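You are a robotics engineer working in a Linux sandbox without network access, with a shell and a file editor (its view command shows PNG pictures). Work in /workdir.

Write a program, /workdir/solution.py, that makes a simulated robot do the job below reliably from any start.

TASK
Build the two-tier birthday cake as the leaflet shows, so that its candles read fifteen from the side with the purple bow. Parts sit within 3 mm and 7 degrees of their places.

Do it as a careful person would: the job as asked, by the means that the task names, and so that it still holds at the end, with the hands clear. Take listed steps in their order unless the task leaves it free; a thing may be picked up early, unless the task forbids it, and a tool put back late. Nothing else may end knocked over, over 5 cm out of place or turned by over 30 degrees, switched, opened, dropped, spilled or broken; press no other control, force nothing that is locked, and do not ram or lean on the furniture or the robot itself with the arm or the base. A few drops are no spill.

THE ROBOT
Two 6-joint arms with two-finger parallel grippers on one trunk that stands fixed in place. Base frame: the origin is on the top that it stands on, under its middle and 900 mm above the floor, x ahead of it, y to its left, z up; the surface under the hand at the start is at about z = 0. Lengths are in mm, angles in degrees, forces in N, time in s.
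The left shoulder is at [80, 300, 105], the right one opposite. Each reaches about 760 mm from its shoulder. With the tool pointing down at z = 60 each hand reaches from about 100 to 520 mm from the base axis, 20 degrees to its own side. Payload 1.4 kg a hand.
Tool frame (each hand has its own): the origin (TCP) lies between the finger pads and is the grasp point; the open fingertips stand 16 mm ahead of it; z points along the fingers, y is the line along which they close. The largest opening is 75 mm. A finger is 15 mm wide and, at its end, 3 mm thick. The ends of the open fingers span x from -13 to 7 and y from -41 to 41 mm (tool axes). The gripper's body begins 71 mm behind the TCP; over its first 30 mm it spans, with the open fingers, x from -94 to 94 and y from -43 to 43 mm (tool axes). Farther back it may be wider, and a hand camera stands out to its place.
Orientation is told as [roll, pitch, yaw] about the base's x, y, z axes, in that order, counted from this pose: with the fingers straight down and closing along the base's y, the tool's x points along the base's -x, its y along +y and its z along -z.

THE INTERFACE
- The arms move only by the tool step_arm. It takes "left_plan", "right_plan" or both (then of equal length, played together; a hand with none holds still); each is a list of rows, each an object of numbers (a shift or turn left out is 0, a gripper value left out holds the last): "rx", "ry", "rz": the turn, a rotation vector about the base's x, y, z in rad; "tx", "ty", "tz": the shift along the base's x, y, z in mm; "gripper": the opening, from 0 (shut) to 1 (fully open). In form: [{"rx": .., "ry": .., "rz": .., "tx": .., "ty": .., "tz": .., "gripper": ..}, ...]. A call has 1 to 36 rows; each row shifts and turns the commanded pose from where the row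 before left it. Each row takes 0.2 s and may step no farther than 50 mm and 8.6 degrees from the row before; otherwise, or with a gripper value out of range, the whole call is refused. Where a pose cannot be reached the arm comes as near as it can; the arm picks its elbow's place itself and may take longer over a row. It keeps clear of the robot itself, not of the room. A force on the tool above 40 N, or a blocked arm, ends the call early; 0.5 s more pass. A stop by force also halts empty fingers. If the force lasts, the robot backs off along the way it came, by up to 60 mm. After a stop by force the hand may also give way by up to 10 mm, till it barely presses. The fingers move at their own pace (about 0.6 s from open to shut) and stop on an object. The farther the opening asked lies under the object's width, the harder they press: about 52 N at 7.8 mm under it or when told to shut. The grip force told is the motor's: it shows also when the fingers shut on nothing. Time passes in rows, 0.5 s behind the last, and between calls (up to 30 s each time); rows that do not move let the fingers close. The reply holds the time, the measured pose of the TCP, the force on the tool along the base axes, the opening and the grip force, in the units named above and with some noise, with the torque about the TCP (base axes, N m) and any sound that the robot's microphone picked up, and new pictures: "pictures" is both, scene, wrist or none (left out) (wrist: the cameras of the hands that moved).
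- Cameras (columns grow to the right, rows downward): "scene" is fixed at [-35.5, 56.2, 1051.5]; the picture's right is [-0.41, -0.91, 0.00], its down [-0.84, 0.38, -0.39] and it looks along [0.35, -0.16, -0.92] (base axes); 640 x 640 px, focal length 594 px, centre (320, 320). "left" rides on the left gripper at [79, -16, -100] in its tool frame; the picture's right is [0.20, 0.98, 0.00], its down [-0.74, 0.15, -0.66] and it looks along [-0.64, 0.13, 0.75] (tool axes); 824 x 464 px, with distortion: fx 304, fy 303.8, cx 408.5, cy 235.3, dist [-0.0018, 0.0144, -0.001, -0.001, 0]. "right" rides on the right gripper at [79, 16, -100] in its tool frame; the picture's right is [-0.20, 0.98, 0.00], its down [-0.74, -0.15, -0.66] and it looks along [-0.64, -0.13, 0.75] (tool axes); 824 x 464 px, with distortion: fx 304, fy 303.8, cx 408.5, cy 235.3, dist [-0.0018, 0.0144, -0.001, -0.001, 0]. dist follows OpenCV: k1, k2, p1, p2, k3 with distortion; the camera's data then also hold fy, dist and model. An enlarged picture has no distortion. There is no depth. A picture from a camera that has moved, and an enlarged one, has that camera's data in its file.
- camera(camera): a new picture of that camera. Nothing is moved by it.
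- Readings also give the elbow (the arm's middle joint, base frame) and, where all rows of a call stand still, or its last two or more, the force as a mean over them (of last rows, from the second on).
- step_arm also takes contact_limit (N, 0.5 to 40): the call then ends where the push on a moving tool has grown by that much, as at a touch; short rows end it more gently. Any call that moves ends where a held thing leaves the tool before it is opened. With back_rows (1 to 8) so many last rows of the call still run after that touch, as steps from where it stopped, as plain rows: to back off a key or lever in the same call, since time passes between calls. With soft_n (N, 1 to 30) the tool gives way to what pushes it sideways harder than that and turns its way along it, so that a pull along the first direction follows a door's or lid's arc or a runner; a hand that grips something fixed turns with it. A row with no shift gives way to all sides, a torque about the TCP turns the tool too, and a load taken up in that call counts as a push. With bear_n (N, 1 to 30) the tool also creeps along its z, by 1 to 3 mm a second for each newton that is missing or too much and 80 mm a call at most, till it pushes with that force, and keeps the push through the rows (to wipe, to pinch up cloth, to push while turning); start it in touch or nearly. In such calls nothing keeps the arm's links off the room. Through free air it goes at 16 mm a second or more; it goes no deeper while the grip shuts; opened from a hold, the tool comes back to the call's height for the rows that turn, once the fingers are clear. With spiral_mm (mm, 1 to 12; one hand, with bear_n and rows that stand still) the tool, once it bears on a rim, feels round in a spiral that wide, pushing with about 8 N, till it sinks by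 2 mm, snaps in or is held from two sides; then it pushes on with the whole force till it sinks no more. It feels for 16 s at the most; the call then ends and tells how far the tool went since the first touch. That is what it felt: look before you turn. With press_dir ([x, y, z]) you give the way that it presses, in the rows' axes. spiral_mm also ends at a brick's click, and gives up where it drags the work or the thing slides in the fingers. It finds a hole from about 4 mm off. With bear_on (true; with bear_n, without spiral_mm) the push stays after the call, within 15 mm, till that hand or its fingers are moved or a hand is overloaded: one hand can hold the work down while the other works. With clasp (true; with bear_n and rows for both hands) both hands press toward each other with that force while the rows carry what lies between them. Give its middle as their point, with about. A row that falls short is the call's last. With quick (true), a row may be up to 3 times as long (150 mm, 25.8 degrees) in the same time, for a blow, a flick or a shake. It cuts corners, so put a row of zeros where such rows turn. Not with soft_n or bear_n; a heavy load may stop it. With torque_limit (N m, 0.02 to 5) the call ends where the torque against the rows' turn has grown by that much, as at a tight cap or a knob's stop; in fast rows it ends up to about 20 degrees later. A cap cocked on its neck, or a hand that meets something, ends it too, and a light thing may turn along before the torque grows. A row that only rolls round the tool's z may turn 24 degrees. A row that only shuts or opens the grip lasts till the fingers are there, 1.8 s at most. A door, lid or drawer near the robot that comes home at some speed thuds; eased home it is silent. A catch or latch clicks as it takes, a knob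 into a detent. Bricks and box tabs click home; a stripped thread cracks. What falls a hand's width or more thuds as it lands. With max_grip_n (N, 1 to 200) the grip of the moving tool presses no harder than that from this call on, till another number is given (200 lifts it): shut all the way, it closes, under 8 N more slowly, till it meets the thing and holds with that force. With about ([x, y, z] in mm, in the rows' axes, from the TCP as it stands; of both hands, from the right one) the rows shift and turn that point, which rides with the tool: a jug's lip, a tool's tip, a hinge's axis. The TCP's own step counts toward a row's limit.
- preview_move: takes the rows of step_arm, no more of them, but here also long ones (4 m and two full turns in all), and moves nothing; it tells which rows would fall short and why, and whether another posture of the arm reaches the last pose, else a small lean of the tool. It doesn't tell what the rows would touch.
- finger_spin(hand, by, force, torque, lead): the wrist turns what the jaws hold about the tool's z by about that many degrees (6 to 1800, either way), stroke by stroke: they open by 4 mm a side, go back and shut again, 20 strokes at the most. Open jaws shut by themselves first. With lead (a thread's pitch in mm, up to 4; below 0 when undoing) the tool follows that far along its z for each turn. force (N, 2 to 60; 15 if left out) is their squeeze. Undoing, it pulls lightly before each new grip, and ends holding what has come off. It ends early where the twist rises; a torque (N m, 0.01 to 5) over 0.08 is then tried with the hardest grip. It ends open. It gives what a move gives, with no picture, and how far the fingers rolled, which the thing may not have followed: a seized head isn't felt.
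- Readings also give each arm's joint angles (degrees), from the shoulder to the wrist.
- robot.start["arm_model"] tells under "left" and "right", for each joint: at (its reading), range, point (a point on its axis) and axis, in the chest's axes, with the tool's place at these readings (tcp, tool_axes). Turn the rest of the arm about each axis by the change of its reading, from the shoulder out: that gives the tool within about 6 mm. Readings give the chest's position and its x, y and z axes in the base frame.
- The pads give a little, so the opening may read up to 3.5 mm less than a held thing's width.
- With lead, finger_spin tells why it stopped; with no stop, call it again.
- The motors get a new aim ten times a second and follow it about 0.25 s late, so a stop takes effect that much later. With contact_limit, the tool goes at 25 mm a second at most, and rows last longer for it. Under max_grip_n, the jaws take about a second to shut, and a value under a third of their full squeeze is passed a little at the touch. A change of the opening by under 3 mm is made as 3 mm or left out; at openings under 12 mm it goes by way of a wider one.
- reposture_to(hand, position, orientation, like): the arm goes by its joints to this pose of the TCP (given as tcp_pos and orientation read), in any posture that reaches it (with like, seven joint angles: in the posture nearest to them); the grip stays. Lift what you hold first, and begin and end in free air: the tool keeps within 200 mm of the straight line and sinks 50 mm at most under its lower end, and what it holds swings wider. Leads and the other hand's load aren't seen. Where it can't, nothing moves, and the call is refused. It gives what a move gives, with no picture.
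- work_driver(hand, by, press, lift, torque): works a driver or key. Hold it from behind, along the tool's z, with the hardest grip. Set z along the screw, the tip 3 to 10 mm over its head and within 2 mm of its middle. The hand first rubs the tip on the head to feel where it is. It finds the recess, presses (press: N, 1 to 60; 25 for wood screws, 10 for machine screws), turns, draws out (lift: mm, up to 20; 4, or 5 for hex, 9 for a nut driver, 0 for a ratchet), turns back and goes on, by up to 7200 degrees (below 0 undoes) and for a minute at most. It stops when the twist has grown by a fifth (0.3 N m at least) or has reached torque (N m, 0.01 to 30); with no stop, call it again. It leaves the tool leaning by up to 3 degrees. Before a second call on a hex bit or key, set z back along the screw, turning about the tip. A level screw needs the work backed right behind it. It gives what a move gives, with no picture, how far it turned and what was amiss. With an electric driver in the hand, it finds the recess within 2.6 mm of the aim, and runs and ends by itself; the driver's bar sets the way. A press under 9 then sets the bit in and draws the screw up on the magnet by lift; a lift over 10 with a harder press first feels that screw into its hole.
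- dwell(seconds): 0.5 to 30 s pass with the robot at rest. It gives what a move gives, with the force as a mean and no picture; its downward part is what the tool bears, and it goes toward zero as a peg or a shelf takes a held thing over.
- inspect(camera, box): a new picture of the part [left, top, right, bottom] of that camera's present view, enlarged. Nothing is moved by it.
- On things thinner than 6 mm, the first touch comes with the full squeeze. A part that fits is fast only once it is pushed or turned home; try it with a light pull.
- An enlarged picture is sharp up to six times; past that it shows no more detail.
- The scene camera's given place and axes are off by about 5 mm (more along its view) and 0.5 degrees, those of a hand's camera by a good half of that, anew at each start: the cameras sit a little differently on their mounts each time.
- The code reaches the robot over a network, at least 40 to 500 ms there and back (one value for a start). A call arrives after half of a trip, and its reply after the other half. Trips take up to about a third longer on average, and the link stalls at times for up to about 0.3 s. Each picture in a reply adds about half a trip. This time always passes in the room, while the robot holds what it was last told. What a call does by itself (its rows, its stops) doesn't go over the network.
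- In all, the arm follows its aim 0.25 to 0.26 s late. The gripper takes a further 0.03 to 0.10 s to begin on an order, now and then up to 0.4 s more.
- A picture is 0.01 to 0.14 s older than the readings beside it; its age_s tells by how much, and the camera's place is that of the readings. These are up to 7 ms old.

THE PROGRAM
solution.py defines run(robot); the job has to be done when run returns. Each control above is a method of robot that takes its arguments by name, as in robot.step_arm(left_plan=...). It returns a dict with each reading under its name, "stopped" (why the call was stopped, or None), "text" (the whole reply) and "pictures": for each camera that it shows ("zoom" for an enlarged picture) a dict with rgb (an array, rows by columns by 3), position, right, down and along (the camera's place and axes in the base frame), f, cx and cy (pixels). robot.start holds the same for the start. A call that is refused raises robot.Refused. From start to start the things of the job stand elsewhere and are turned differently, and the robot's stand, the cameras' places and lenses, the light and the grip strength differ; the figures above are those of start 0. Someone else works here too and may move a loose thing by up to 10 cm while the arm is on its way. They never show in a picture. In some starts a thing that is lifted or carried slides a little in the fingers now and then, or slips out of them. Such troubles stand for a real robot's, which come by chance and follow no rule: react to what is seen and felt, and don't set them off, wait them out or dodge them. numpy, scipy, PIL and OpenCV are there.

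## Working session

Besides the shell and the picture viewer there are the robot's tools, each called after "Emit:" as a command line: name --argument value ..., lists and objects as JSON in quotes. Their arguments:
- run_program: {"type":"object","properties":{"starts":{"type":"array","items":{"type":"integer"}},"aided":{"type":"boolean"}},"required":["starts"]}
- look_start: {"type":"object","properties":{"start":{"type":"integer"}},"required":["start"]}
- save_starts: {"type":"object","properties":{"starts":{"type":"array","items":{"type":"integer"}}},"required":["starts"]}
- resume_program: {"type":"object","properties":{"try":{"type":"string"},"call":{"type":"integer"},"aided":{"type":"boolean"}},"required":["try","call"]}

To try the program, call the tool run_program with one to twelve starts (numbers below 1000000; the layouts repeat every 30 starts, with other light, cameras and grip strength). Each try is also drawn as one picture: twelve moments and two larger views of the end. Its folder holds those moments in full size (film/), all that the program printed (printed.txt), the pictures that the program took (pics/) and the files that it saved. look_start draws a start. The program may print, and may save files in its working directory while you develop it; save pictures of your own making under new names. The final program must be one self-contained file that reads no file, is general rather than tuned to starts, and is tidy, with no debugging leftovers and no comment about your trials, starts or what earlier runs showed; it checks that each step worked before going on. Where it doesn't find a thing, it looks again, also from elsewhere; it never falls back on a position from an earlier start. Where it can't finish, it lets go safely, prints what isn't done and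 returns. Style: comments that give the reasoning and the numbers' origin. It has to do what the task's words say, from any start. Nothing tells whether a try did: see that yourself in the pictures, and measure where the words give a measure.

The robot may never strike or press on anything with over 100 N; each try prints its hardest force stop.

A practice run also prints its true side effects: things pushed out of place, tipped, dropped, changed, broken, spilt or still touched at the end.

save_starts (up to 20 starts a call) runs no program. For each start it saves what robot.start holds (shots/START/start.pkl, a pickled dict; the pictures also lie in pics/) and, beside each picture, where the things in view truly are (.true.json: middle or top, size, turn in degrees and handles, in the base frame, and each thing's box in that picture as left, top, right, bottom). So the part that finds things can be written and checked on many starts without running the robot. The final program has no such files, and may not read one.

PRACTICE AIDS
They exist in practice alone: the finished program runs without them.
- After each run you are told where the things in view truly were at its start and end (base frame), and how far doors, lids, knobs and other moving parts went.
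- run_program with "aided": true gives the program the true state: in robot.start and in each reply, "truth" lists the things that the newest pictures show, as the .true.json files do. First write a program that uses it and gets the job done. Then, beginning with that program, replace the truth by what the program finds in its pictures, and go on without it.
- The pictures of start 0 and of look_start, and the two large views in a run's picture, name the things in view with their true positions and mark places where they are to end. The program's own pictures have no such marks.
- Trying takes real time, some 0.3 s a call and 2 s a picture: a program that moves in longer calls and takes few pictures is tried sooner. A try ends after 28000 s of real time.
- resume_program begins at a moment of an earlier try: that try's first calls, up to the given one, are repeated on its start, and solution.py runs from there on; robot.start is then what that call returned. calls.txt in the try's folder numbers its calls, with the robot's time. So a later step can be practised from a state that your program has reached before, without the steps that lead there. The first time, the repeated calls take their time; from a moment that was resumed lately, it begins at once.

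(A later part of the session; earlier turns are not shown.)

```bash
cd /workdir; cat src/a_geo.py src/b_shapes.py
```

```text
"""Builds the two-tier birthday cake of the leaflet with two arms and their hand cameras.

Every thing has a shape model. One Kalman filter fits these models to their outlines in the
pictures and learns from the same fits how far the arms and cameras are off their readings.
A planner picks grips, hand-overs and paths that keep clear of all that was seen. Each part is
looked at before it is gripped, in the hand and in its place, and is fetched again if need be.

Lengths are in mm and angles in rad. A pose is a 4 x 4 matrix; a twist is (shift, turn).
"""
import collections
import contextlib
import functools
import itertools
import re

import cv2
import numpy as np
from scipy import ndimage
from scipy.sparse import csgraph
from scipy.spatial import ConvexHull
from scipy.spatial.transform import Rotation

DEG = np.pi / 180
UP = np.array([0.0, 0.0, 1.0])
HANDS = ("left", "right")
SIDE = {"left": 1, "right": -1}
OTHER = {"left": "right", "right": "left"}


# ---------------------------------------------------------------- poses

def unit(v):
    v = np.asarray(v, float)
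    return v / np.maximum(np.linalg.norm(v, axis=-1, keepdims=True), 1e-9)


def cross(a, b):
    """np.cross for 3-vectors without its overhead, which would rule the outline fits."""
    return a[..., [1, 2, 0]] * b[..., [2, 0, 1]] - a[..., [2, 0, 1]] * b[..., [1, 2, 0]]


def rot(axis, angle):
    """Rotation matrices about axis 0, 1 or 2."""
    angle = np.asarray(angle, float)
    i, j = (axis + 1) % 3, (axis + 2) % 3
    R = np.zeros(angle.shape + (3, 3))
    R[..., axis, axis] = 1
    R[..., i, i] = R[..., j, j] = np.cos(angle)
    R[..., j, i] = np.sin(angle)
    R[..., i, j] = -R[..., j, i]
    return R


def pose(p=(0, 0, 0), R=np.eye(3)):
    p = np.asarray(p, float)
    T = np.zeros(np.broadcast_shapes(p.shape[:-1], R.shape[:-2]) + (4, 4))
    T[..., :3, :3], T[..., :3, 3], T[..., 3, 3] = R, p, 1
    return T


def inv(T):
    R = np.swapaxes(T[..., :3, :3], -1, -2)
    return pose(-(R @ T[..., :3, 3:])[..., 0], R)


def apply(T, points):
    """Points (..., n, 3) carried by poses (..., 4, 4)."""
    return np.asarray(points, float) @ np.swapaxes(T[..., :3, :3], -1, -2) + T[..., None, :3, 3]


def shifted(T, shift):
    return pose(shift) @ T


def from_twist(twist):
    return pose(twist[..., :3], Rotation.from_rotvec(twist[..., 3:]).as_matrix())


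def to_twist(T):
    return np.concatenate([T[..., :3, 3], Rotation.from_matrix(T[..., :3, :3]).as_rotvec()], -1)


def frame(z, y):
    """Rotations with this z axis and with their y axis as near to y as may be."""
    z = unit(z)
    x = unit(cross(np.asarray(y, float), z))
    return np.stack(np.broadcast_arrays(x, cross(z, x), z), -1)


def angle_between(a, b):
    return np.arccos(np.clip((unit(a) * unit(b)).sum(-1), -1, 1))


def spread(n):
    """n directions spread evenly over the sphere (a Fibonacci spiral)."""
    z = 1 - (2 * np.arange(n) + 1) / n
    a = np.arange(n) * np.pi * (3 - np.sqrt(5))
    return np.c_[np.sqrt(1 - z * z) * np.cos(a), np.sqrt(1 - z * z) * np.sin(a), z]


# ---------------------------------------------------------------- kinematics
# The chain of robot.start["arm_model"] in closed form. The joints are, for both arms alike:
# swing, shoulder, elbow, wrist pitch, wrist yaw, roll. The third reading is always 0.

BASE = {hand: np.array([60.0, 300.0 * SIDE[hand], 0.0]) for hand in HANDS}
SHOULDER_OUT, SHOULDER_UP, UPPER_ARM, WRIST_LINK = 20.0, 105.0, 264.0, 74.0
FOREARM, FOREARM_BEND = np.hypot(245.0, 60.0), np.arctan2(60.0, 245.0)
WRIST_TO_TCP = np.array([44.1, 0.0, 166.0])
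TOOL_DOWN = np.diag([-1.0, 1.0, -1.0])
JOINT_MIN = np.array([-145, -88, 16, -88, -88, -118]) * DEG
JOINT_MAX = np.array([145, 118, 175, 88, 88, 118]) * DEG

# The hand cameras' nominal poses in the tool frame, from the data sheet.
CAMERA = {hand: pose((78.6, -16.35 * s, -100), frame((-0.643, 0.1333 * s, 0.754), (-0.738, 0.153 * s, -0.657)))
          for hand, s in SIDE.items()}


def chain(hand, q):
    """The tool's pose and the places of shoulder, elbow, wrist pitch joint and wrist."""
    q = np.asarray(q, float)
    bend = q[..., 1] + q[..., 2] - FOREARM_BEND
    pitch = np.pi - q[..., 1] - q[..., 2] - q[..., 3]
    zero = np.zeros_like(pitch)
    out = np.stack([zero + SHOULDER_OUT, UPPER_ARM * np.sin(q[..., 1]), FOREARM * np.sin(bend),
                    WRIST_LINK * np.sin(pitch)], -1).cumsum(-1)
    high = np.stack([zero + SHOULDER_UP, UPPER_ARM * np.cos(q[..., 1]), FOREARM * np.cos(bend),
                     -WRIST_LINK * np.cos(pitch)], -1).cumsum(-1)
    points = BASE[hand] + np.stack([out * np.cos(q[..., :1]), out * np.sin(q[..., :1]), high], -1)
    R = rot(2, q[..., 0]) @ rot(1, -pitch) @ rot(0, q[..., 4]) @ rot(2, q[..., 5]) @ TOOL_DOWN
    return pose(points[..., 3, :] + R @ WRIST_TO_TCP, R), points


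def forward(hand, q):
    return chain(hand, q)[0]


def inverse(hand, T):
    """Joint angles for tool poses. Out of reach, the elbow comes out beyond its limit."""
    R = T[..., :3, :3]
    wrist = T[..., :3, 3] - R @ WRIST_TO_TCP - BASE[hand]
    swing = np.arctan2(wrist[..., 1], wrist[..., 0])
    M = rot(2, -swing) @ R @ TOOL_DOWN
    yaw = np.arcsin(np.clip(-M[..., 1, 2], -1, 1))
    roll = np.arctan2(M[..., 1, 0], M[..., 1, 1])
    pitch = np.arctan2(-M[..., 0, 2], M[..., 2, 2])
    out = np.hypot(wrist[..., 0], wrist[..., 1]) - SHOULDER_OUT - WRIST_LINK * np.sin(pitch)
    high = wrist[..., 2] - SHOULDER_UP + WRIST_LINK * np.cos(pitch)
    cosine = (out ** 2 + high ** 2 - UPPER_ARM ** 2 - FOREARM ** 2) / (2 * UPPER_ARM * FOREARM)
    fold = np.arccos(np.clip(cosine, -1, 1))
    shoulder = np.arctan2(out, high) - np.arctan2(FOREARM * np.sin(fold), UPPER_ARM + FOREARM * np.cos(fold))
    elbow = fold + FOREARM_BEND
    return np.stack([swing, shoulder, elbow, np.pi - pitch - shoulder - elbow, yaw, roll], -1)


def joint_twists(hand, q, T):
    """6 x 6: the twist, in the axes and about the origin of pose T, of a turn of each joint."""
    tool, points = chain(hand, q)
    swing = rot(2, q[0])
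    yaw_axis = (swing @ rot(1, q[1] + q[2] + q[3] - np.pi))[:, 0]
    axes = np.array([UP, swing[:, 1], swing[:, 1], swing[:, 1], yaw_axis, -tool[:3, 2]])
    through = np.vstack([BASE[hand], points, points[3]])
    return np.hstack([cross(axes, T[:3, 3] - through) @ T[:3, :3], axes @ T[:3, :3]]).T


def weight_torques(q, load):
    """Rough torques (N m) of the arm's weight and a load (kg) at the TCP, one for each joint.

    The masses are guesses for an arm of this size: the filter fits each joint's give to them.
    """
    tool, points = chain("left", q)
    middles = (points[..., :-1, :] + points[..., 1:, :]) / 2
    gripper = tool[..., :3, 3] - tool[..., :3, :3] @ np.array([39.0, 0.0, 106.0])
    centres = np.concatenate([middles, gripper[..., None, :], tool[..., None, :3, 3]], -2)
    masses = np.array([1.3, 1.0, 0.45, 0.9, load])
    swing = rot(2, q[..., 0])
    yaw_axis = (swing @ rot(1, q[..., 1] + q[..., 2] + q[..., 3] - np.pi))[..., 0]
    torques = np.zeros(q.shape)
    for k in range(4):
        moment = masses[k:] @ (centres[..., k:, :] - points[..., k:k + 1, :])
        torques[..., k + 1] = (cross(moment, -UP) * (yaw_axis if k == 3 else swing[..., 1])).sum(-1)
    return torques * 9.81e-3
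# ---------------------------------------------------------------- shapes
# All sizes were measured in enlarged pictures. A shape stands on its origin with z up; x is
# the front (the bow's side) and y is to the right of someone who looks at the front.

FACETS = 24


class Piece:
    """A convex solid. With a colour, its outline is looked for, to within `rough` mm."""

    def __init__(self, corners, colour=None, rough=0.15):
        self.corners, self.colour, self.rough = np.asarray(corners, float), colour, rough
        planes = ConvexHull(self.corners).equations
        planes = planes[np.unique(planes.round(4) + 0.0, axis=0, return_index=True)[1]]
        self.planes = np.resize(planes, (FACETS + 2, 4))
        self.centre = (self.corners.min(0) + self.corners.max(0)) / 2
        self.radius = np.linalg.norm(self.corners - self.centre, axis=1).max()


class Solids:
    """Convex solids in one frame, for tests of sight lines and of clearance."""

    def __init__(self, planes, centres, radii):
        self.planes, self.centres, self.radii = planes, centres, radii

    @classmethod
    def of(cls, pieces):
        return cls(*(np.array([getattr(p, key) for p in pieces]) for key in ("planes", "centre", "radius")))

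    @classmethod
    def join(cls, sets):
        return cls(*(np.concatenate([getattr(s, key) for s in sets]) for key in ("planes", "centres", "radii")))

    def at(self, T):
        normals = self.planes[..., :3] @ T[:3, :3].T
        offsets = self.planes[..., 3] - normals @ T[:3, 3]
        return Solids(np.concatenate([normals, offsets[..., None]], -1), apply(T, self.centres), self.radii)

    def first_hit(self, eye, rays, grow=0.0):
        """How far each unit ray goes from the eye till it meets a solid, grown by `grow`."""
        to_centre = self.centres - eye
        along = np.maximum(to_centre @ rays.T, 0)
        near = (to_centre ** 2).sum(1)[:, None] - along ** 2 < (self.radii[:, None] + max(grow, 0)) ** 2
        hit = np.full(len(rays), np.inf)
        for k in np.flatnonzero(near.any(1)):
            which = np.flatnonzero(near[k])
            normals = self.planes[k, :, :3]
            slope = normals @ rays[which].T + 1e-12
            meet = (grow - normals @ eye - self.planes[k, :, 3])[:, None] / slope
            enter = np.where(slope < 0, meet, 0).max(0, initial=0)
            leave = np.where(slope > 0, meet, np.inf).min(0)
            hit[which] = np.minimum(hit[which], np.where(enter < leave, enter, np.inf))
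        return hit

    def hide(self, eye, points, grow=0.0):
        return self.first_hit(eye, unit(points - eye), grow) < np.linalg.norm(points - eye, axis=1)

    def gap(self, points, radii, far=40.0):
        """The gap of each sphere (..., 3) to the nearest solid: a lower bound, `far` at most."""
        flat = points.reshape(-1, 3).astype(np.float32)
        radii = np.broadcast_to(radii, points.shape[:-1]).ravel().astype(np.float32)
        gaps = np.full(len(flat), far, np.float32)
        if len(flat):
            reach = radii.max() + far
            outside = np.maximum(np.maximum(flat.min(0) - self.centres, self.centres - flat.max(0)), 0)
            x, y, z = flat.T.copy()
            for k in np.flatnonzero(np.linalg.norm(outside, axis=1) < self.radii + reach):
                a, b, c = self.centres[k].astype(np.float32)
                apart = np.sqrt((x - a) ** 2 + (y - b) ** 2 + (z - c) ** 2) - np.float32(self.radii[k]) - radii
                which = np.flatnonzero(apart < gaps)
                planes = self.planes[k].astype(np.float32)
                flat_gap = (planes[:, :3] @ flat[which].T + planes[:, 3:]).max(0) - radii[which]
                gaps[which] = np.minimum(gaps[which], np.maximum(flat_gap, apart[which]))
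        return gaps.reshape(points.shape[:-1])


class Mark:
    """A flat curve, anticlockwise from its visible side, with `colour` round it or inside it."""

    def __init__(self, points, colour, hole=True, rough=0.15):
        self.points, self.colour, self.hole, self.rough = np.asarray(points, float), colour, hole, rough
        self.tangents = unit(np.roll(self.points, -1, 0) - np.roll(self.points, 1, 0))
        self.normal = unit(cross(self.points - self.points.mean(0), self.tangents).sum(0))
        self.outward = cross(self.tangents, self.normal) * (-1 if hole else 1)


class Shape:
    def __init__(self, name, pieces, marks=(), round_=False):
        self.name, self.pieces, self.marks, self.round = name, pieces, marks, round_
        self.solids = Solids.of(pieces)
        corners = np.vstack([p.corners for p in pieces])
        self.corners = corners[ConvexHull(corners).vertices]
        self.middle = pose((0, 0, corners[:, 2].max() / 2))
        self.radius = np.linalg.norm(corners - self.middle[:3, 3], axis=1).max()

    def samples(self):
        """For each colour, the top's first, some points that have it and some just beside them."""
        cloud = np.random.default_rng(0).uniform(self.corners.min(0) - 9, self.corners.max(0) + 9, (20000, 3))
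        clear, found = self.solids.gap(cloud, 0) > 3, {}
        for colour in dict.fromkeys(p.colour for p in self.pieces[::-1] if p.colour):
            gap = Solids.of([p for p in self.pieces if p.colour == colour]).gap(cloud, 0)
            found[colour] = cloud[gap < -1.2][:20], cloud[clear & (gap < 8)][:24]
        return found

    def skin(self):
        """Up to 60 corners, spread over the shape, that stand for it in tests of clearance."""
        corners = np.vstack([p.corners for p in self.pieces])
        chosen, apart = [], np.linalg.norm(corners - corners.mean(0), axis=1)
        while len(chosen) < 60 and apart.max() > 11:
            chosen.append(corners[apart.argmax()])
            apart = np.minimum(apart, np.linalg.norm(corners - chosen[-1], axis=1))
        return np.array(chosen)

    def moved(self, T, twist):
        """Poses T changed by twists in the shape's own axes, about its middle."""
        return T @ self.middle @ from_twist(twist) @ inv(self.middle)

    def squeezed(self, direction, ratio):
        """The shape squeezed to `ratio` of its width in a level direction; it bulges by 2 % across that."""
        along, across = unit(direction * (1, 1, 0)), unit(cross(direction, UP))
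        M = np.eye(3) + (ratio - 1) * np.outer(along, along) + 0.02 * np.outer(across, across)
        return Shape(self.name, [Piece(p.corners @ M, p.colour, p.rough) for p in self.pieces],
                     [Mark(m.points @ M, m.colour, m.hole, m.rough) for m in self.marks])


def circle(radius, z, x=0.0, y=0.0, n=FACETS):
    a = 2 * np.pi * np.arange(n) / n
    return np.c_[x + radius * np.cos(a), y + radius * np.sin(a), np.full(n, z)]


def lathe(profile, colour=None, x=0.0, y=0.0, rough=0.15):
    """A stack of cones through (z, radius) pairs; 1.004 makes the facets straddle the circle."""
    return [Piece(np.vstack([circle(1.004 * r0, z0, x, y), circle(1.004 * r1, z1, x, y)]), colour, rough)
            for (z0, r0), (z1, r1) in zip(profile, profile[1:]) if z1 > z0]


def box(xs, ys, zs, colour=None, rough=0.15):
    return [Piece(list(itertools.product(xs, ys, zs)), colour, rough)]


def stroke(path):
    """A candle's digit: lines 8 mm wide through (y, z above the digit's foot), 12 mm deep."""
    pieces = []
    for a, b in zip(np.array(path, float), np.array(path[1:], float)):
        turn = np.arctan2(b[1] - a[1], b[0] - a[0]) + np.linspace(-90, 90, 6) * DEG
        cap = 4.1 * np.c_[np.cos(turn), np.sin(turn)]
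        pieces.append(Piece([(x, y, z + CANDLE_PEG) for y, z in np.vstack([b + cap, a - cap]) for x in (-6, 6)],
                            "purple", 0.3))
    return pieces


def border(corners, step):
    corners = np.array(corners, float)
    return np.vstack([np.linspace(a, b, int(np.linalg.norm(b - a) / step) + 2)[1:-1]
                      for a, b in zip(corners, np.roll(corners, -1, 0))])


def scallops(radius, depth, count, z):
    ring = circle(1, 0, n=8 * count)
    return ring * (radius + depth * np.cos(count * np.arctan2(ring[:, 1:2], ring[:, :1]))) + (0, 0, z)


BIG_TOP, SMALL_TOP, SMALL_PEG, CANDLE_PEG = 80.0, 62.0, 8.0, 18.0
PILLAR_HOLES = [(31.9 * a, 31.9 * b) for a in (1, -1) for b in (1, -1)]
ROSE_HOLES = {"yellow rose": [(78.8, 0.0), (-78.8, 0.0)], "red rose": [(0.0, 78.8), (0.0, -78.8)]}
SLOTS = {"candle 1": (30.0, -18.0), "candle 5": (30.0, 18.0)}

BIG_CAKE = Shape("large cake", lathe([(0, 120), (3, 120), (3, 106), (12, 106), (12, 101), (BIG_TOP, 101)]), [
    *(Mark(circle(8, BIG_TOP, x, y), "icing", rough=0.5) for x, y in PILLAR_HOLES),
    *(Mark(circle(4, BIG_TOP, x, y, 12), "icing", rough=0.5) for holes in ROSE_HOLES.values() for x, y in holes),
    Mark(circle(119.8, 3.5, n=120), "gold", False, 0.7)])
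PILLAR = Shape("pillar", lathe([(0, 3.5), (7, 7), (32, 7), (32, 12), (37, 12), (42, 9), (80, 9), (85, 12), (94, 12)],
                               "white"), round_=True)
ROSES = {name: Shape(name, lathe([(0, 1), (5, 2.55), (24, 2.55)], "green")
                     + lathe([(24, 7), (33, 15), (37, 15), (47, 7.5)], name.split()[0], rough=1.0), round_=True)
         for name in ROSE_HOLES}
SMALL_CAKE = Shape("small cake", [
    *(p for x, y in PILLAR_HOLES for p in lathe([(0, 3), (SMALL_PEG, 4.5)], None, x, y)),
    *lathe([(SMALL_PEG, 71), (12, 71), (12, 59), (19, 59), (19, 55.7), (50, 55.7)]),
    *lathe([(SMALL_TOP, 5.9), (98, 5.9), (102, 4.6)], "white"),
    *lathe([(50, 55.7), (59, 55.7), (SMALL_TOP, 52.5)], "pink", rough=0.5)],
    [Mark(scallops(72.5, 1.5, 16, 12), "white", False, 0.4)]
    + [Mark(border([(x + 2.3 * a, y + 5.3 * b, SMALL_TOP) for a, b in ((1, 1), (-1, 1), (-1, -1), (1, -1))], 1.6), "icing")
       for x, y in SLOTS.values()])
CROWN = Shape("crown", lathe([(0, 9.6), (39, 9.6), (46, 15), (58, 16)], "gold", rough=0.25) + lathe([(58, 16), (70, 19)]),
              round_=True)
BLADE = box((-1.8, 1.8), (-5, 5), (0, CANDLE_PEG))
CANDLES = {
    "candle 1": Shape("candle 1", BLADE + stroke([(-7.4, 4), (7.4, 4)]) + stroke([(0.6, 4), (0.6, 42.2), (-8.2, 34.3)])),
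    "candle 5": Shape("candle 5", BLADE + stroke([(8, 42.2), (-6, 42.2), (-6.7, 25.6), (-1, 27.4), (6, 24.7), (9.3, 16),
                                                 (6.5, 7.4), (-0.5, 4), (-5.5, 5.5), (-9.2, 9)]))}

PLANK = box((-139.3, 139.3), (-129.3, 129.3), (0, 9), "wood", 0.7)
RAIL_HOLES = (-93, -31, 31, 93)
BOARDS = {
    "left": Shape("trimmings board",
                  PLANK + box((-78, -42), (-120, 120), (9, 44)) + box((42, 78), (-120, 120), (9, 36)),
                  [Mark(circle(r, z, x, y, n), "wood", rough=0.3)
                   for x, z, r, n in ((-60, 43.5, 7.6, 20), (60, 35.4, 3.3, 12)) for y in RAIL_HOLES]),
    "right": Shape("tier board", PLANK + box((83, 117), (-112, 17), (10, 30)) + lathe([(10, 5), (30, 5)], None, 100, 85)
                   + box((-96, 5), (-77, -63), (10, 30)) + box((-96, 5), (23, 37), (10, 30)))}
PAGE = [(96, -210, 3), (96, 210, 3), (-54, 210, 265), (-54, -210, 265)]
LEAFLET = Shape("leaflet", [Piece(PAGE + [(-97, y, 0) for y in (-210, 210)])],
                [Mark(border(PAGE, 9), "white", False, 1.5)])
BOTTLE = Shape("bottle", lathe([(0, 33), (165, 33), (212, 15)]), round_=True)
BOTTLE_CAP = Shape("bottle cap", lathe([(0, 16), (14, 16)], "white"), round_=True)


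def finger_part(*sections):
    """From sections (z, least x, greatest x, thickness); y counts from the finger's inner face."""
    return Piece([(x, y, z) for z, x0, x1, thick in sections for x in (x0, x1) for y in (0, thick)])


FINGER_SECTIONS = [(16, -1, 5, 2.5), (4, -12, 7, 5.5), (-28, -40, 8, 15), (-42, -62, 8, 30), (-64, -62, 8, 30)]
FINGER = [finger_part(*FINGER_SECTIONS[:3]), finger_part(*FINGER_SECTIONS[2:]),
          finger_part((-42, -62, -60, 30), (-48, -97, -60, 20), (-60, -97, -60, 20))]
FINGERS = {s: Solids.of([Piece(p.corners * (1, s, 1)) for p in FINGER]) for s in (1, -1)}
PALM = Solids.of(box((-95, 6), (-47, 47), (-84, -54)) + lathe([(-195, 30), (-80, 30)], None, -44))
LENS = {hand: Solids.of(box((72, 102), (-18 * s - 14, -18 * s + 14), (-126, -96))
                        + box((-20, 80), (-20 * s, 6 * s), (-120, -106))) for hand, s in SIDE.items()}
LINK = {length: Solids.of(lathe([(-35, 38), (length + 35, 38)])) for length in (UPPER_ARM, FOREARM, WRIST_LINK)}


def gripper_solids(hand, width, with_camera=True):
    sets = [FINGERS[s].at(pose((0, s * width / 2, 0))) for s in (1, -1)] + [PALM]
    return Solids.join(sets + [LENS[hand]] * with_camera)


def arm_solids(hand, q, width, with_camera=True):
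    tool, points = chain(hand, q)
    across = rot(2, q[0])[:, 1]
    sets = [gripper_solids(hand, width, with_camera).at(tool)]
    sets += [link.at(pose(a, frame(b - a, across))) for link, a, b in zip(LINK.values(), points, points[1:])]
    outward = cross(points[2] - points[3], across)
    sets.append(LINK[WRIST_LINK].at(pose(points[3] - unit(outward) * 10, frame(-outward, across))))
    return Solids.join(sets)
```

```bash
cd /workdir; cat src/c_vision.py
```

```text
# ---------------------------------------------------------------- pictures

# For each colour the ranges of log(red / green), log(blue / green) and log(green) that it keeps
# in light and shade, each with the width of its soft ends.
ANY = (-9, 9, 1)
COLOURS = {
    "white": ((-0.09, 0.1, 0.05), (-0.12, 0.08, 0.05), (4.8, 9, 0.35)),
    "icing": ((-0.1, 0.5, 0.1), ANY, (4.6, 9, 0.3)),
    "pink": ((0.04, 0.6, 0.025), (-0.03, 0.3, 0.04), (4.2, 9, 0.3)),
    "wood": ((0.14, 0.8, 0.06), (-0.8, -0.03, 0.06), (2.8, 5.2, 0.2)),
    "gold": ((0.0, 0.7, 0.06), (-9, -0.55, 0.15), (3.3, 9, 0.3)),
    "yellow": ((-0.08, 0.3, 0.08), (-9, -0.45, 0.15), (4.0, 9, 0.3)),
    "red": ((0.75, 9, 0.15), (-0.25, 0.5, 0.1), ANY),
    "green": ((-9, -0.2, 0.1), (-9, -0.2, 0.1), (3.5, 9, 0.3)),
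    "purple": ((0.35, 9, 0.15), (0.3, 9, 0.1), ANY),
    "label": ((-0.06, 0.9, 0.05), (-9, -0.08, 0.04), (4.4, 9, 0.3)),
}


def likeness(rgb, colour):
    """How well white-balanced pixels fit a colour, from 0 to 1."""
    r, g, b = (np.log(rgb[..., k] + 6) for k in range(3))
    fit = 1
    for x, (low, high, width) in zip((r - g, b - g, g), COLOURS[colour]):
        fit = fit * np.clip(0.5 + np.minimum(x - low, high - x) / (2 * width), 0, 1)
    return fit


class View:
    """One picture of a hand camera, with the state of both arms when it was taken."""

    def __init__(self, hand, picture, arms):
        self.hand, self.arms = hand, arms
        self.rgb = np.ascontiguousarray(picture["rgb"][..., :3])
        self.f = np.float32([picture["f"], picture.get("fy", picture["f"])])
        self.centre = np.float32([picture["cx"], picture["cy"]]) - 0.5
        self.dist = np.float32(picture.get("dist", np.zeros(5)))
        self.size = np.array(self.rgb.shape[1::-1])
        # Steel, tiles and walls fill most of any picture and are grey: they show the colour cast.
        sample = self.rgb[::6, ::6].reshape(-1, 3).astype(np.float32) + 1
        grey = sample[(sample.min(1) > 50) & (sample.max(1) < 235) & (sample.max(1) < 1.3 * sample.min(1))]
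        self.cast = np.median(grey / grey[:, 1:2], axis=0) if len(grey) > 200 else np.ones(3, np.float32)

    def pixels(self, points):
        """Pixels of points given in the camera's frame; those behind it land far outside."""
        depth = np.maximum(points[..., 2], 1e-3)
        x, y = np.clip(points[..., 0] / depth, -3, 3), np.clip(points[..., 1] / depth, -3, 3)
        k1, k2, p1, p2, k3 = self.dist
        r2 = x * x + y * y
        radial = 1 + r2 * (k1 + r2 * (k2 + r2 * k3))
        return np.stack([x * radial + 2 * p1 * x * y + p2 * (r2 + 2 * x * x),
                         y * radial + p1 * (r2 + 2 * y * y) + 2 * p2 * x * y], -1) * self.f + self.centre

    def rays(self, pixels):
        K = np.array([[self.f[0], 0, self.centre[0]], [0, self.f[1], self.centre[1]], [0, 0, 1]])
        flat = cv2.undistortPoints(np.asarray(pixels, float).reshape(-1, 1, 2), K, self.dist).reshape(-1, 2)
        return np.c_[flat, np.ones(len(flat))]

    def shows(self, pixels, margin=3):
        inside = (pixels > margin) & (pixels < self.size - 1 - margin)
        return inside[..., 0] & inside[..., 1]

    def colours(self, pixels):
        """White-balanced colours at a 2-dimensional array of pixels."""
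        return cv2.remap(self.rgb, pixels.astype(np.float32), None, cv2.INTER_LINEAR,
                         borderMode=cv2.BORDER_REPLICATE).astype(np.float32) / self.cast


def outline(shape, eye, step):
    """Points on a shape's outlines as seen from `eye`, about `step` mm apart, in its own frame.

    Gives the points, the directions of the outline there, the ways that lead off the colour,
    the colours and the model's roughness.
    """
    rows = []
    for piece in shape.pieces:
        if piece.colour is None:
            continue
        sight = -piece.planes[np.argmax(piece.planes[:, :3] @ eye + piece.planes[:, 3]), :3]
        flat = (piece.corners - eye) @ frame(sight, (0.36, 0.48, 0.8))
        if flat[:, 2].min() < 0.1:
            continue
        loop = piece.corners[cv2.convexHull((flat[:, :2] / flat[:, 2:]).astype(np.float32), returnPoints=False)[:, 0]]
        edges = np.roll(loop, -1, 0) - loop
        ends = np.cumsum(np.linalg.norm(cross(edges, unit(loop - eye)), axis=1) + 1e-6)
        at = np.arange(step / 2, ends[-1], step)
        k = np.searchsorted(ends, at)
        points = loop[k] + edges[k] * (1 - (ends[k] - at) / np.diff(ends, prepend=0)[k])[:, None]
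        rows.append((points, unit(edges[k]), points - piece.centre, piece))
    for mark in shape.marks:
        if unit(eye - mark.points[0]) @ mark.normal > 0.2:
            rows.append((mark.points, mark.tangents, mark.outward, mark))
    if not rows:
        return None
    points, tangents, outward = (np.vstack([row[k] for row in rows]) for k in range(3))
    counts = [len(row[0]) for row in rows]
    off = unit(cross(points - eye, tangents))
    off *= np.sign((off * outward).sum(1))[:, None]
    on_piece = np.repeat([isinstance(row[3], Piece) for row in rows], counts)
    colours = np.repeat([row[3].colour for row in rows], counts)
    keep = ~shape.solids.hide(eye, points + 0.3 * off * on_piece[:, None] + 4 * unit(eye - points) * ~on_piece[:, None], -0.2)
    # Where the same colour goes on behind an edge, the edge does not show.
    for colour in set(colours[on_piece]):
        which = np.flatnonzero(keep & on_piece & (colours == colour))
        same = [p.colour == colour for p in shape.pieces]
        solids = Solids(shape.solids.planes[same], shape.solids.centres[same], shape.solids.radii[same])
        keep[which] = ~solids.hide(eye, eye + 3 * (points[which] + 0.8 * off[which] - eye))
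    return points[keep], tangents[keep], off[keep], colours[keep], np.repeat([row[3].rough for row in rows], counts)[keep]


class Lines:
    """Short lines across a shape's outline in one view, scored for where the true edge lies."""

    def __init__(self, view, shape, T, hidden, spread_):
        """T: the shape in the camera's frame; spread_: the covariance of its twist."""
        self.count = 0
        eye = inv(T)[:3, 3]
        distance = np.linalg.norm(eye - shape.middle[:3, 3])
        found = outline(shape, eye, max(2.5 * distance / view.f[0], shape.radius / 22))
        if found is None or len(found[0]) == 0:
            return
        points, tangents, off = found[:3]
        self.whole = len(points)
        pixels, along, beside = view.pixels(apply(T, np.stack([points, points + 0.1 * tangents, points + 0.1 * off])))
        keep = view.shows(pixels)
        keep[keep] = ~hidden(points[keep])
        if keep.sum() < max(8, self.whole / 7):
            return
        points, _, off, self.colours, rough = (a[keep] for a in found)
        self.pixels, along = pixels[keep], unit((along - pixels)[keep])
        normals = along[:, ::-1] * (1, -1)
        scale = (normals * (beside - pixels)[keep]).sum(1) / 0.1
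        self.normals, scale = normals * np.sign(scale)[:, None], np.abs(scale)
        self.count, self.points = len(points), points
        self.J = np.hstack([off, cross(points - shape.middle[:3, 3], off)]) * scale[:, None]
        self.noise = np.hypot(0.4, rough * scale)
        self.doubt = np.sqrt(((self.J @ spread_) * self.J).sum(1))
        self.reach = int(np.clip(3 * np.percentile(self.doubt, 80) + 2 * self.noise.max() + 2, 4, 40))
        self.score_edges(view, along)

    def score_edges(self, view, along):
        """An edge is a sharp change that has the colour on its inner side and not on its outer."""
        t = np.arange(-self.reach - 3, self.reach + 4)
        grid = self.pixels[:, None] + t[:, None] * self.normals[:, None]
        rgb = sum(view.colours(grid + k * along[:, None]) for k in (-0.8, 0, 0.8)) / 3
        fits = np.zeros(rgb.shape[:2], np.float32)
        for colour in set(self.colours):
            fits[self.colours == colour] = likeness(rgb[self.colours == colour], colour)
        change = rgb[:, 2:] - rgb[:, :-2]
        grey = change.mean(-1, keepdims=True)
        sharp = np.sqrt(grey[..., 0] ** 2 + 2 * ((change - grey) ** 2).sum(-1))
        before, here, after = sharp[:, 1:-3], sharp[:, 2:-2], sharp[:, 3:-1]
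        inner, outer = np.maximum(fits[:, :-6], fits[:, 1:-5]), np.minimum(fits[:, 6:], fits[:, 5:-1])
        score = here / (here + 14) * (0.1 + 0.9 * inner) * (1 - 0.6 * outer)
        self.score = np.where((here >= before) & (here > after), score, 0)
        self.where = t[3:-3] + np.clip(0.5 * (after - before) / (2 * here - before - after + 1e-6), -0.5, 0.5)

    def field(self, blur):
        """Each line's edge scores, blurred so that a near miss still counts, with zeros at its ends."""
        t = np.arange(-self.reach, self.reach + 1)
        near = np.exp(-2 * ((t[:, None] - t) / max(self.reach / 7, 1.0) ** blur) ** 2).astype(np.float32)
        return np.pad(np.sqrt(np.sqrt(self.score.astype(np.float32) ** 4 @ near)), ((0, 0), (1, 1)))

    def refine(self, twist, spread_):
        """Least squares on the nearest good edges: the twist, its information and the share that fits.

        Blur and exposure move all edges outward or inward alike; that shift is a seventh unknown.
        """
        J = np.c_[self.J, np.ones(self.count)]
        prior = np.zeros((7, 7))
        prior[:6, :6], prior[6, 6] = np.linalg.inv(spread_), 1 / 0.3 ** 2
        start = np.r_[twist, 0]
        x, rows = start.copy(), np.arange(self.count)
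        for slack in (1.5, 1.2, 0.9, 0.7, 0.6, 0.6):
            miss = self.where - (J @ (x - start))[:, None]
            pull = self.score * np.exp(-0.5 * (miss / np.hypot(slack, self.noise)[:, None]) ** 2)
            k = pull.argmax(1)
            self.trust = pull[rows, k] / (pull[rows, k] + 0.15) * 1.15
            # Neighbouring points err alike: a whole outline counts as 25 independent ones at most.
            weight = self.trust / self.noise ** 2 * min(1, 25 / self.count)
            H = (J.T * weight) @ J
            x = x + np.linalg.solve(H + prior, J.T @ (weight * miss[rows, k]) - prior @ x)
        self.edges = self.where[rows, k]
        information = H[:6, :6] - np.outer(H[:6, 6], H[6, :6]) / (H[6, 6] + prior[6, 6])
        return x[:6], information, float(np.minimum(pull[rows, k] / 0.35, 1).mean())


def search(sets, twist, spread_, rng):
    """The twist, within the spread, that puts most of these Lines on edges (cross-entropy method)."""
    root = np.linalg.cholesky(spread_ + 1e-12 * np.eye(6))
    mean, cloud = np.linalg.solve(root, twist), np.eye(6) * 1.2
    for blur in np.linspace(1, 0, 5):
        tries = np.vstack([mean, mean + rng.standard_normal((400, 6)) @ cloud.T])
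        merit = -0.5 * (tries ** 2).sum(1)
        for lines in sets:
            shifts = np.rint((tries @ root.T - twist) @ lines.J.T).astype(int) + lines.reach + 1
            merit += 60 * lines.field(blur)[np.arange(lines.count), np.clip(shifts, 0, 2 * lines.reach + 2)].mean(1)
        best = tries[np.argsort(-merit)[:25]]
        mean, cloud = best[0], np.linalg.cholesky(np.cov(best.T) + 1e-4 * np.eye(6))
    return root @ mean


# ---------------------------------------------------------------- the filter

class ArmState:
    """An arm at one moment: joint readings, their last direction of travel, opening and load."""

    def __init__(self, q, travel, width, load=0.0):
        self.q, self.travel, self.width, self.load = q, travel, width, load


class Thing:
    """A shape with its pose: in the base frame, or in the tool frame of the hand that holds it."""

    def __init__(self, shape, T):
        self.shape, self.T, self.hand, self.index = shape, T, None, None
        self.looks = shape       # the shape that it shows: a soft thing gives in a grip
        self.stood = T           # its pose when it was last picked up
        self.enough = 0.6        # the share of its outline that has to be found before it is gripped


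# An arm's unknowns: joint offsets, give under weight (per N m), play, the camera's twist on its
# mount, the twist of the arm's foot, and a remainder for each joint that holds only near the
# present posture. Means and spreads are those that calibrations of this robot come to.
OFFSET, GIVE, PLAY, MOUNT, FOOT, REST = (slice(6 * k, 6 * k + 6) for k in range(6))
REST_SPREAD = np.array([0.12, 0.06, 0.08, 0.14, 0.14, 0.15]) * DEG
ARM_MEAN = np.r_[np.array([0, 0, -0.5, 0, 0, 0, 0, 0.07, 0.15, 0.26, 0.4, 0, -0.16, -0.03, 0, -0.06, -0.1, -0.09]) * DEG,
                 np.zeros(10), -1 * DEG, np.zeros(7)]
ARM_SPREAD = np.r_[np.array([0.4, 0.8, 1, 3, 2, 3, 0.001, 0.06, 0.15, 0.25, 0.4, 0.001, *[0.06] * 6]) * DEG,
                   [2.5] * 3, [0.25 * DEG] * 3, 15, 6, 5, 0.4 * DEG, 0.6 * DEG, 0.01 * DEG, REST_SPREAD]
ARMS_SIZE = 2 * len(ARM_MEAN)


def carry(T):
    """6 x 6: a frame's twist as the twist of a pose T that rides on it."""
    R, p = T[:3, :3], T[:3, 3]
    return np.block([[R.T, (cross(np.eye(3), p) @ R).T], [np.zeros((3, 3)), R.T]])


class World:
    """A Kalman filter over the errors of both arms and the poses of all things."""

    def __init__(self, arms):
        self.errors = {hand: ARM_MEAN.copy() for hand in HANDS}
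        self.block = {"left": slice(0, ARMS_SIZE // 2), "right": slice(ARMS_SIZE // 2, ARMS_SIZE)}
        self.P = np.diag(np.tile(ARM_SPREAD ** 2, 2))
        self.things, self.first, self.arms = [], arms, arms
        self.rng = np.random.default_rng(0)
        self.shunned = {hand: [] for hand in HANDS}      # readings at which a move has failed

    # -- arms

    def arm_moved(self, hand, state):
        """Takes new readings. The remainder fades over some 25 degrees of travel."""
        before, self.arms = self.arms.get(hand), {**self.arms, hand: state}
        if before is not None:
            keep = np.exp(-np.linalg.norm(state.q - before.q) / (25 * DEG))
            rest = np.arange(len(self.P))[self.block[hand]][REST]
            self.errors[hand][REST] *= keep
            self.P[rest] *= keep
            self.P[:, rest] *= keep
            self.P[rest, rest] += (1 - keep ** 2) * REST_SPREAD ** 2

    def is_present(self, hand, state):
        return np.abs(state.q - self.arms[hand].q).max() < 0.5 * DEG

    def forget_arms(self):
        """Keeps of the arms only that the fingertips lay within some 3 mm of their first readings."""
        self.P[:ARMS_SIZE], self.P[:, :ARMS_SIZE] = 0, 0
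        self.P[:ARMS_SIZE, :ARMS_SIZE] = np.diag(np.tile(ARM_SPREAD ** 2, 2))
        for hand, state in self.first.items():
            T = self.tool(hand, self.first)
            effect, extra = self.arm_effect(hand, state, T)
            spread_, information = effect @ self.P @ effect.T + extra, np.diag([1 / 3 ** 2] * 3 + [0] * 3)
            miss = to_twist(inv(T) @ forward(hand, state.q))
            self.update(effect, spread_, information,
                        spread_ @ np.linalg.solve(np.eye(6) + information @ spread_, information @ miss))

    def foot(self, hand):
        return pose(BASE[hand]) @ from_twist(self.errors[hand][FOOT]) @ pose(-BASE[hand])

    def slip(self, hand, q, load, travel=0, rest=0):
        """By how much the joints truly stand off the readings q."""
        e = self.errors[hand]
        return e[OFFSET] + e[GIVE] * weight_torques(q, load) + e[PLAY] * travel + e[REST] * rest

    def true_joints(self, hand, state):
        return state.q + self.slip(hand, state.q, state.load, state.travel, self.is_present(hand, state))

    def tool(self, hand, arms=None):
        return self.foot(hand) @ forward(hand, self.true_joints(hand, (arms or self.arms)[hand]))

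    def chain_at(self, hand, q, load=0.0):
        """Where the tool and the joints truly are at readings q (..., 6)."""
        tool, points = chain(hand, q + self.slip(hand, q, load))
        return self.foot(hand) @ tool, apply(self.foot(hand), points)

    def readings_for(self, hand, T, load=0.0, travel=0, rest=0):
        """What the joints read when the tool truly stands at poses T (..., 4, 4)."""
        q = inverse(hand, inv(self.foot(hand)) @ T)
        return q - self.slip(hand, q - self.errors[hand][OFFSET], load, travel, rest)

    def mount(self, hand):
        return CAMERA[hand] @ from_twist(self.errors[hand][MOUNT])

    def camera(self, view):
        return self.tool(view.hand, view.arms) @ self.mount(view.hand)

    def arm_effect(self, hand, state, T):
        """How the unknowns move a pose T that rides on the hand, and the spread that they leave out."""
        T = inv(self.foot(hand)) @ T
        J = joint_twists(hand, self.true_joints(hand, state), T)
        present = self.is_present(hand, state)
        effect = np.zeros((6, len(self.P)))
        effect[:, self.block[hand]] = np.hstack([J, J * weight_torques(state.q, state.load), J * state.travel,
                                                 np.zeros((6, 6)), carry(shifted(T, -BASE[hand])), J * present])
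        return effect, (J * REST_SPREAD ** 2) @ J.T * (not present)

    def arm_solids(self, hand, state, with_camera=True):
        return arm_solids(hand, self.true_joints(hand, state), state.width, with_camera).at(self.foot(hand))

    # -- things

    def add(self, shape, T, spread_):
        thing = Thing(shape, T)
        thing.index = slice(len(self.P), len(self.P) + 6)
        self.P = np.pad(self.P, (0, 6))
        self.things.append(thing)
        self.reset(thing, T, spread_)
        return thing

    def remove(self, thing):
        keep = np.delete(np.arange(len(self.P)), thing.index)
        self.P = self.P[np.ix_(keep, keep)]
        self.things.remove(thing)
        for k, other in enumerate(self.things):
            other.index = slice(ARMS_SIZE + 6 * k, ARMS_SIZE + 6 * k + 6)

    def reset(self, thing, T, spread_):
        thing.T = T
        self.P[thing.index] = self.P[:, thing.index] = 0
        self.loosen(thing, spread_)

    def loosen(self, thing, spread_):
        """Adds doubt: (mm, degrees) for all axes alike, or six numbers along the thing's own."""
        spread_ = np.repeat(spread_, 6 // len(spread_)) * np.repeat([1, DEG], 3)
        if thing.shape.round:
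            spread_[5] = 1e-3
        self.P[thing.index, thing.index] += np.diag(spread_ ** 2)

    def named(self, *shapes):
        return [t for t in self.things if t.shape in shapes]

    def where(self, thing, arms=None):
        return self.tool(thing.hand, arms) @ thing.T if thing.hand else thing.T

    def hand_to(self, thing, hand):
        """From now on the thing rides on this hand, or on none."""
        T = self.where(thing)
        change = np.eye(len(self.P))
        for holder, sign in ((thing.hand, 1), (hand, -1)):
            if holder:
                change[thing.index] += sign * self.arm_effect(holder, self.arms[holder], T @ thing.shape.middle)[0]
        self.P = change @ self.P @ change.T
        thing.hand, thing.T, thing.looks = hand, inv(self.tool(hand)) @ T if hand else T, thing.shape

    def solids(self, without=(), arms=None):
        return [t.shape.solids.at(self.where(t, arms)) for t in self.things if t not in without]

    def blockers(self, view, without=()):
        arms = [self.arm_solids(hand, state, hand != view.hand) for hand, state in view.arms.items()]
        return Solids.join(arms + self.solids(without, view.arms))

    # -- measuring

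    def seen_from(self, view, thing):
        """The thing in the camera's frame, how the unknowns move it there, and its spread there."""
        T = inv(self.camera(view)) @ self.where(thing, view.arms)
        middle = self.where(thing, view.arms) @ thing.shape.middle
        effect, extra = np.zeros((6, len(self.P))), np.diag([0.1 ** 2] * 3 + [(0.05 * DEG) ** 2] * 3)
        effect[:, thing.index] = np.eye(6)
        if thing.hand != view.hand:
            for hand, sign in ((thing.hand, 1), (view.hand, -1)):
                if hand:
                    part, more = self.arm_effect(hand, view.arms[hand], middle)
                    effect, extra = effect + sign * part, extra + more
        effect[:, self.block[view.hand]][:, MOUNT] = -carry(T @ thing.shape.middle)
        return T, effect, effect @ self.P @ effect.T + extra

    def lines(self, view, thing, T, spread_):
        """The Lines of a thing if it stood at T in the camera's frame, or None if it is out of sight."""
        centre = (T @ thing.shape.middle)[:3, 3]
        if angle_between(centre, UP) > 1.0 + thing.shape.radius / np.linalg.norm(centre):
            return None
        camera, blockers = self.camera(view), self.blockers(view, [thing])
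        lines = Lines(view, thing.looks, T, lambda points: blockers.hide(camera[:3, 3], apply(camera @ T, points), 0.7), spread_)
        return lines if lines.count else None

    def fit(self, view, thing, guess=None):
        """Fits the outline in one view. Gives the lines and what they tell, or None if out of sight."""
        T, effect, spread_ = self.seen_from(view, thing)
        middle = thing.shape.middle
        twist = np.zeros(6) if guess is None else to_twist(inv(T @ middle) @ guess @ middle)
        small = np.diag([0.3 ** 2] * 3 + [(0.2 * DEG) ** 2] * 3)
        for turn in range(4):
            wide = turn == 0 and guess is None
            lines = self.lines(view, thing, thing.shape.moved(T, twist), spread_ if wide else small)
            if lines is None:
                return None
            before = twist
            if wide and lines.reach > 5:
                twist = search([lines], twist, spread_, self.rng)
                continue
            twist, lines.information, lines.share = lines.refine(twist, spread_)
            if np.abs(lines.J @ (twist - before)).max() < 1.0:
                break
        lines.twist, lines.effect, lines.spread, lines.T = twist, effect, spread_, thing.shape.moved(T, twist)
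        lines.surprise = float(np.sqrt(twist @ np.linalg.solve(spread_, twist)))
        return lines

    def update(self, effect, spread_, information, twist):
        """The Kalman update for a relative pose that was found to be off by `twist`."""
        gain = self.P @ effect.T
        step = gain @ np.linalg.solve(spread_, twist)
        self.P = self.P - gain @ np.linalg.solve(np.eye(6) + information @ spread_, information) @ gain.T
        self.P = (self.P + self.P.T) / 2
        for hand in HANDS:
            self.errors[hand] += step[self.block[hand]]
        for thing in self.things:
            thing.T = thing.shape.moved(thing.T, step[thing.index])

    def measure(self, view, thing, guess=None, need=0.5):
        """Fits a thing and, if at least `need` of its outline is found, learns from it."""
        lines = self.fit(view, thing, guess)
        if lines is not None and lines.share >= need:
            self.update(lines.effect, lines.spread, lines.information, lines.twist)
        return lines
```

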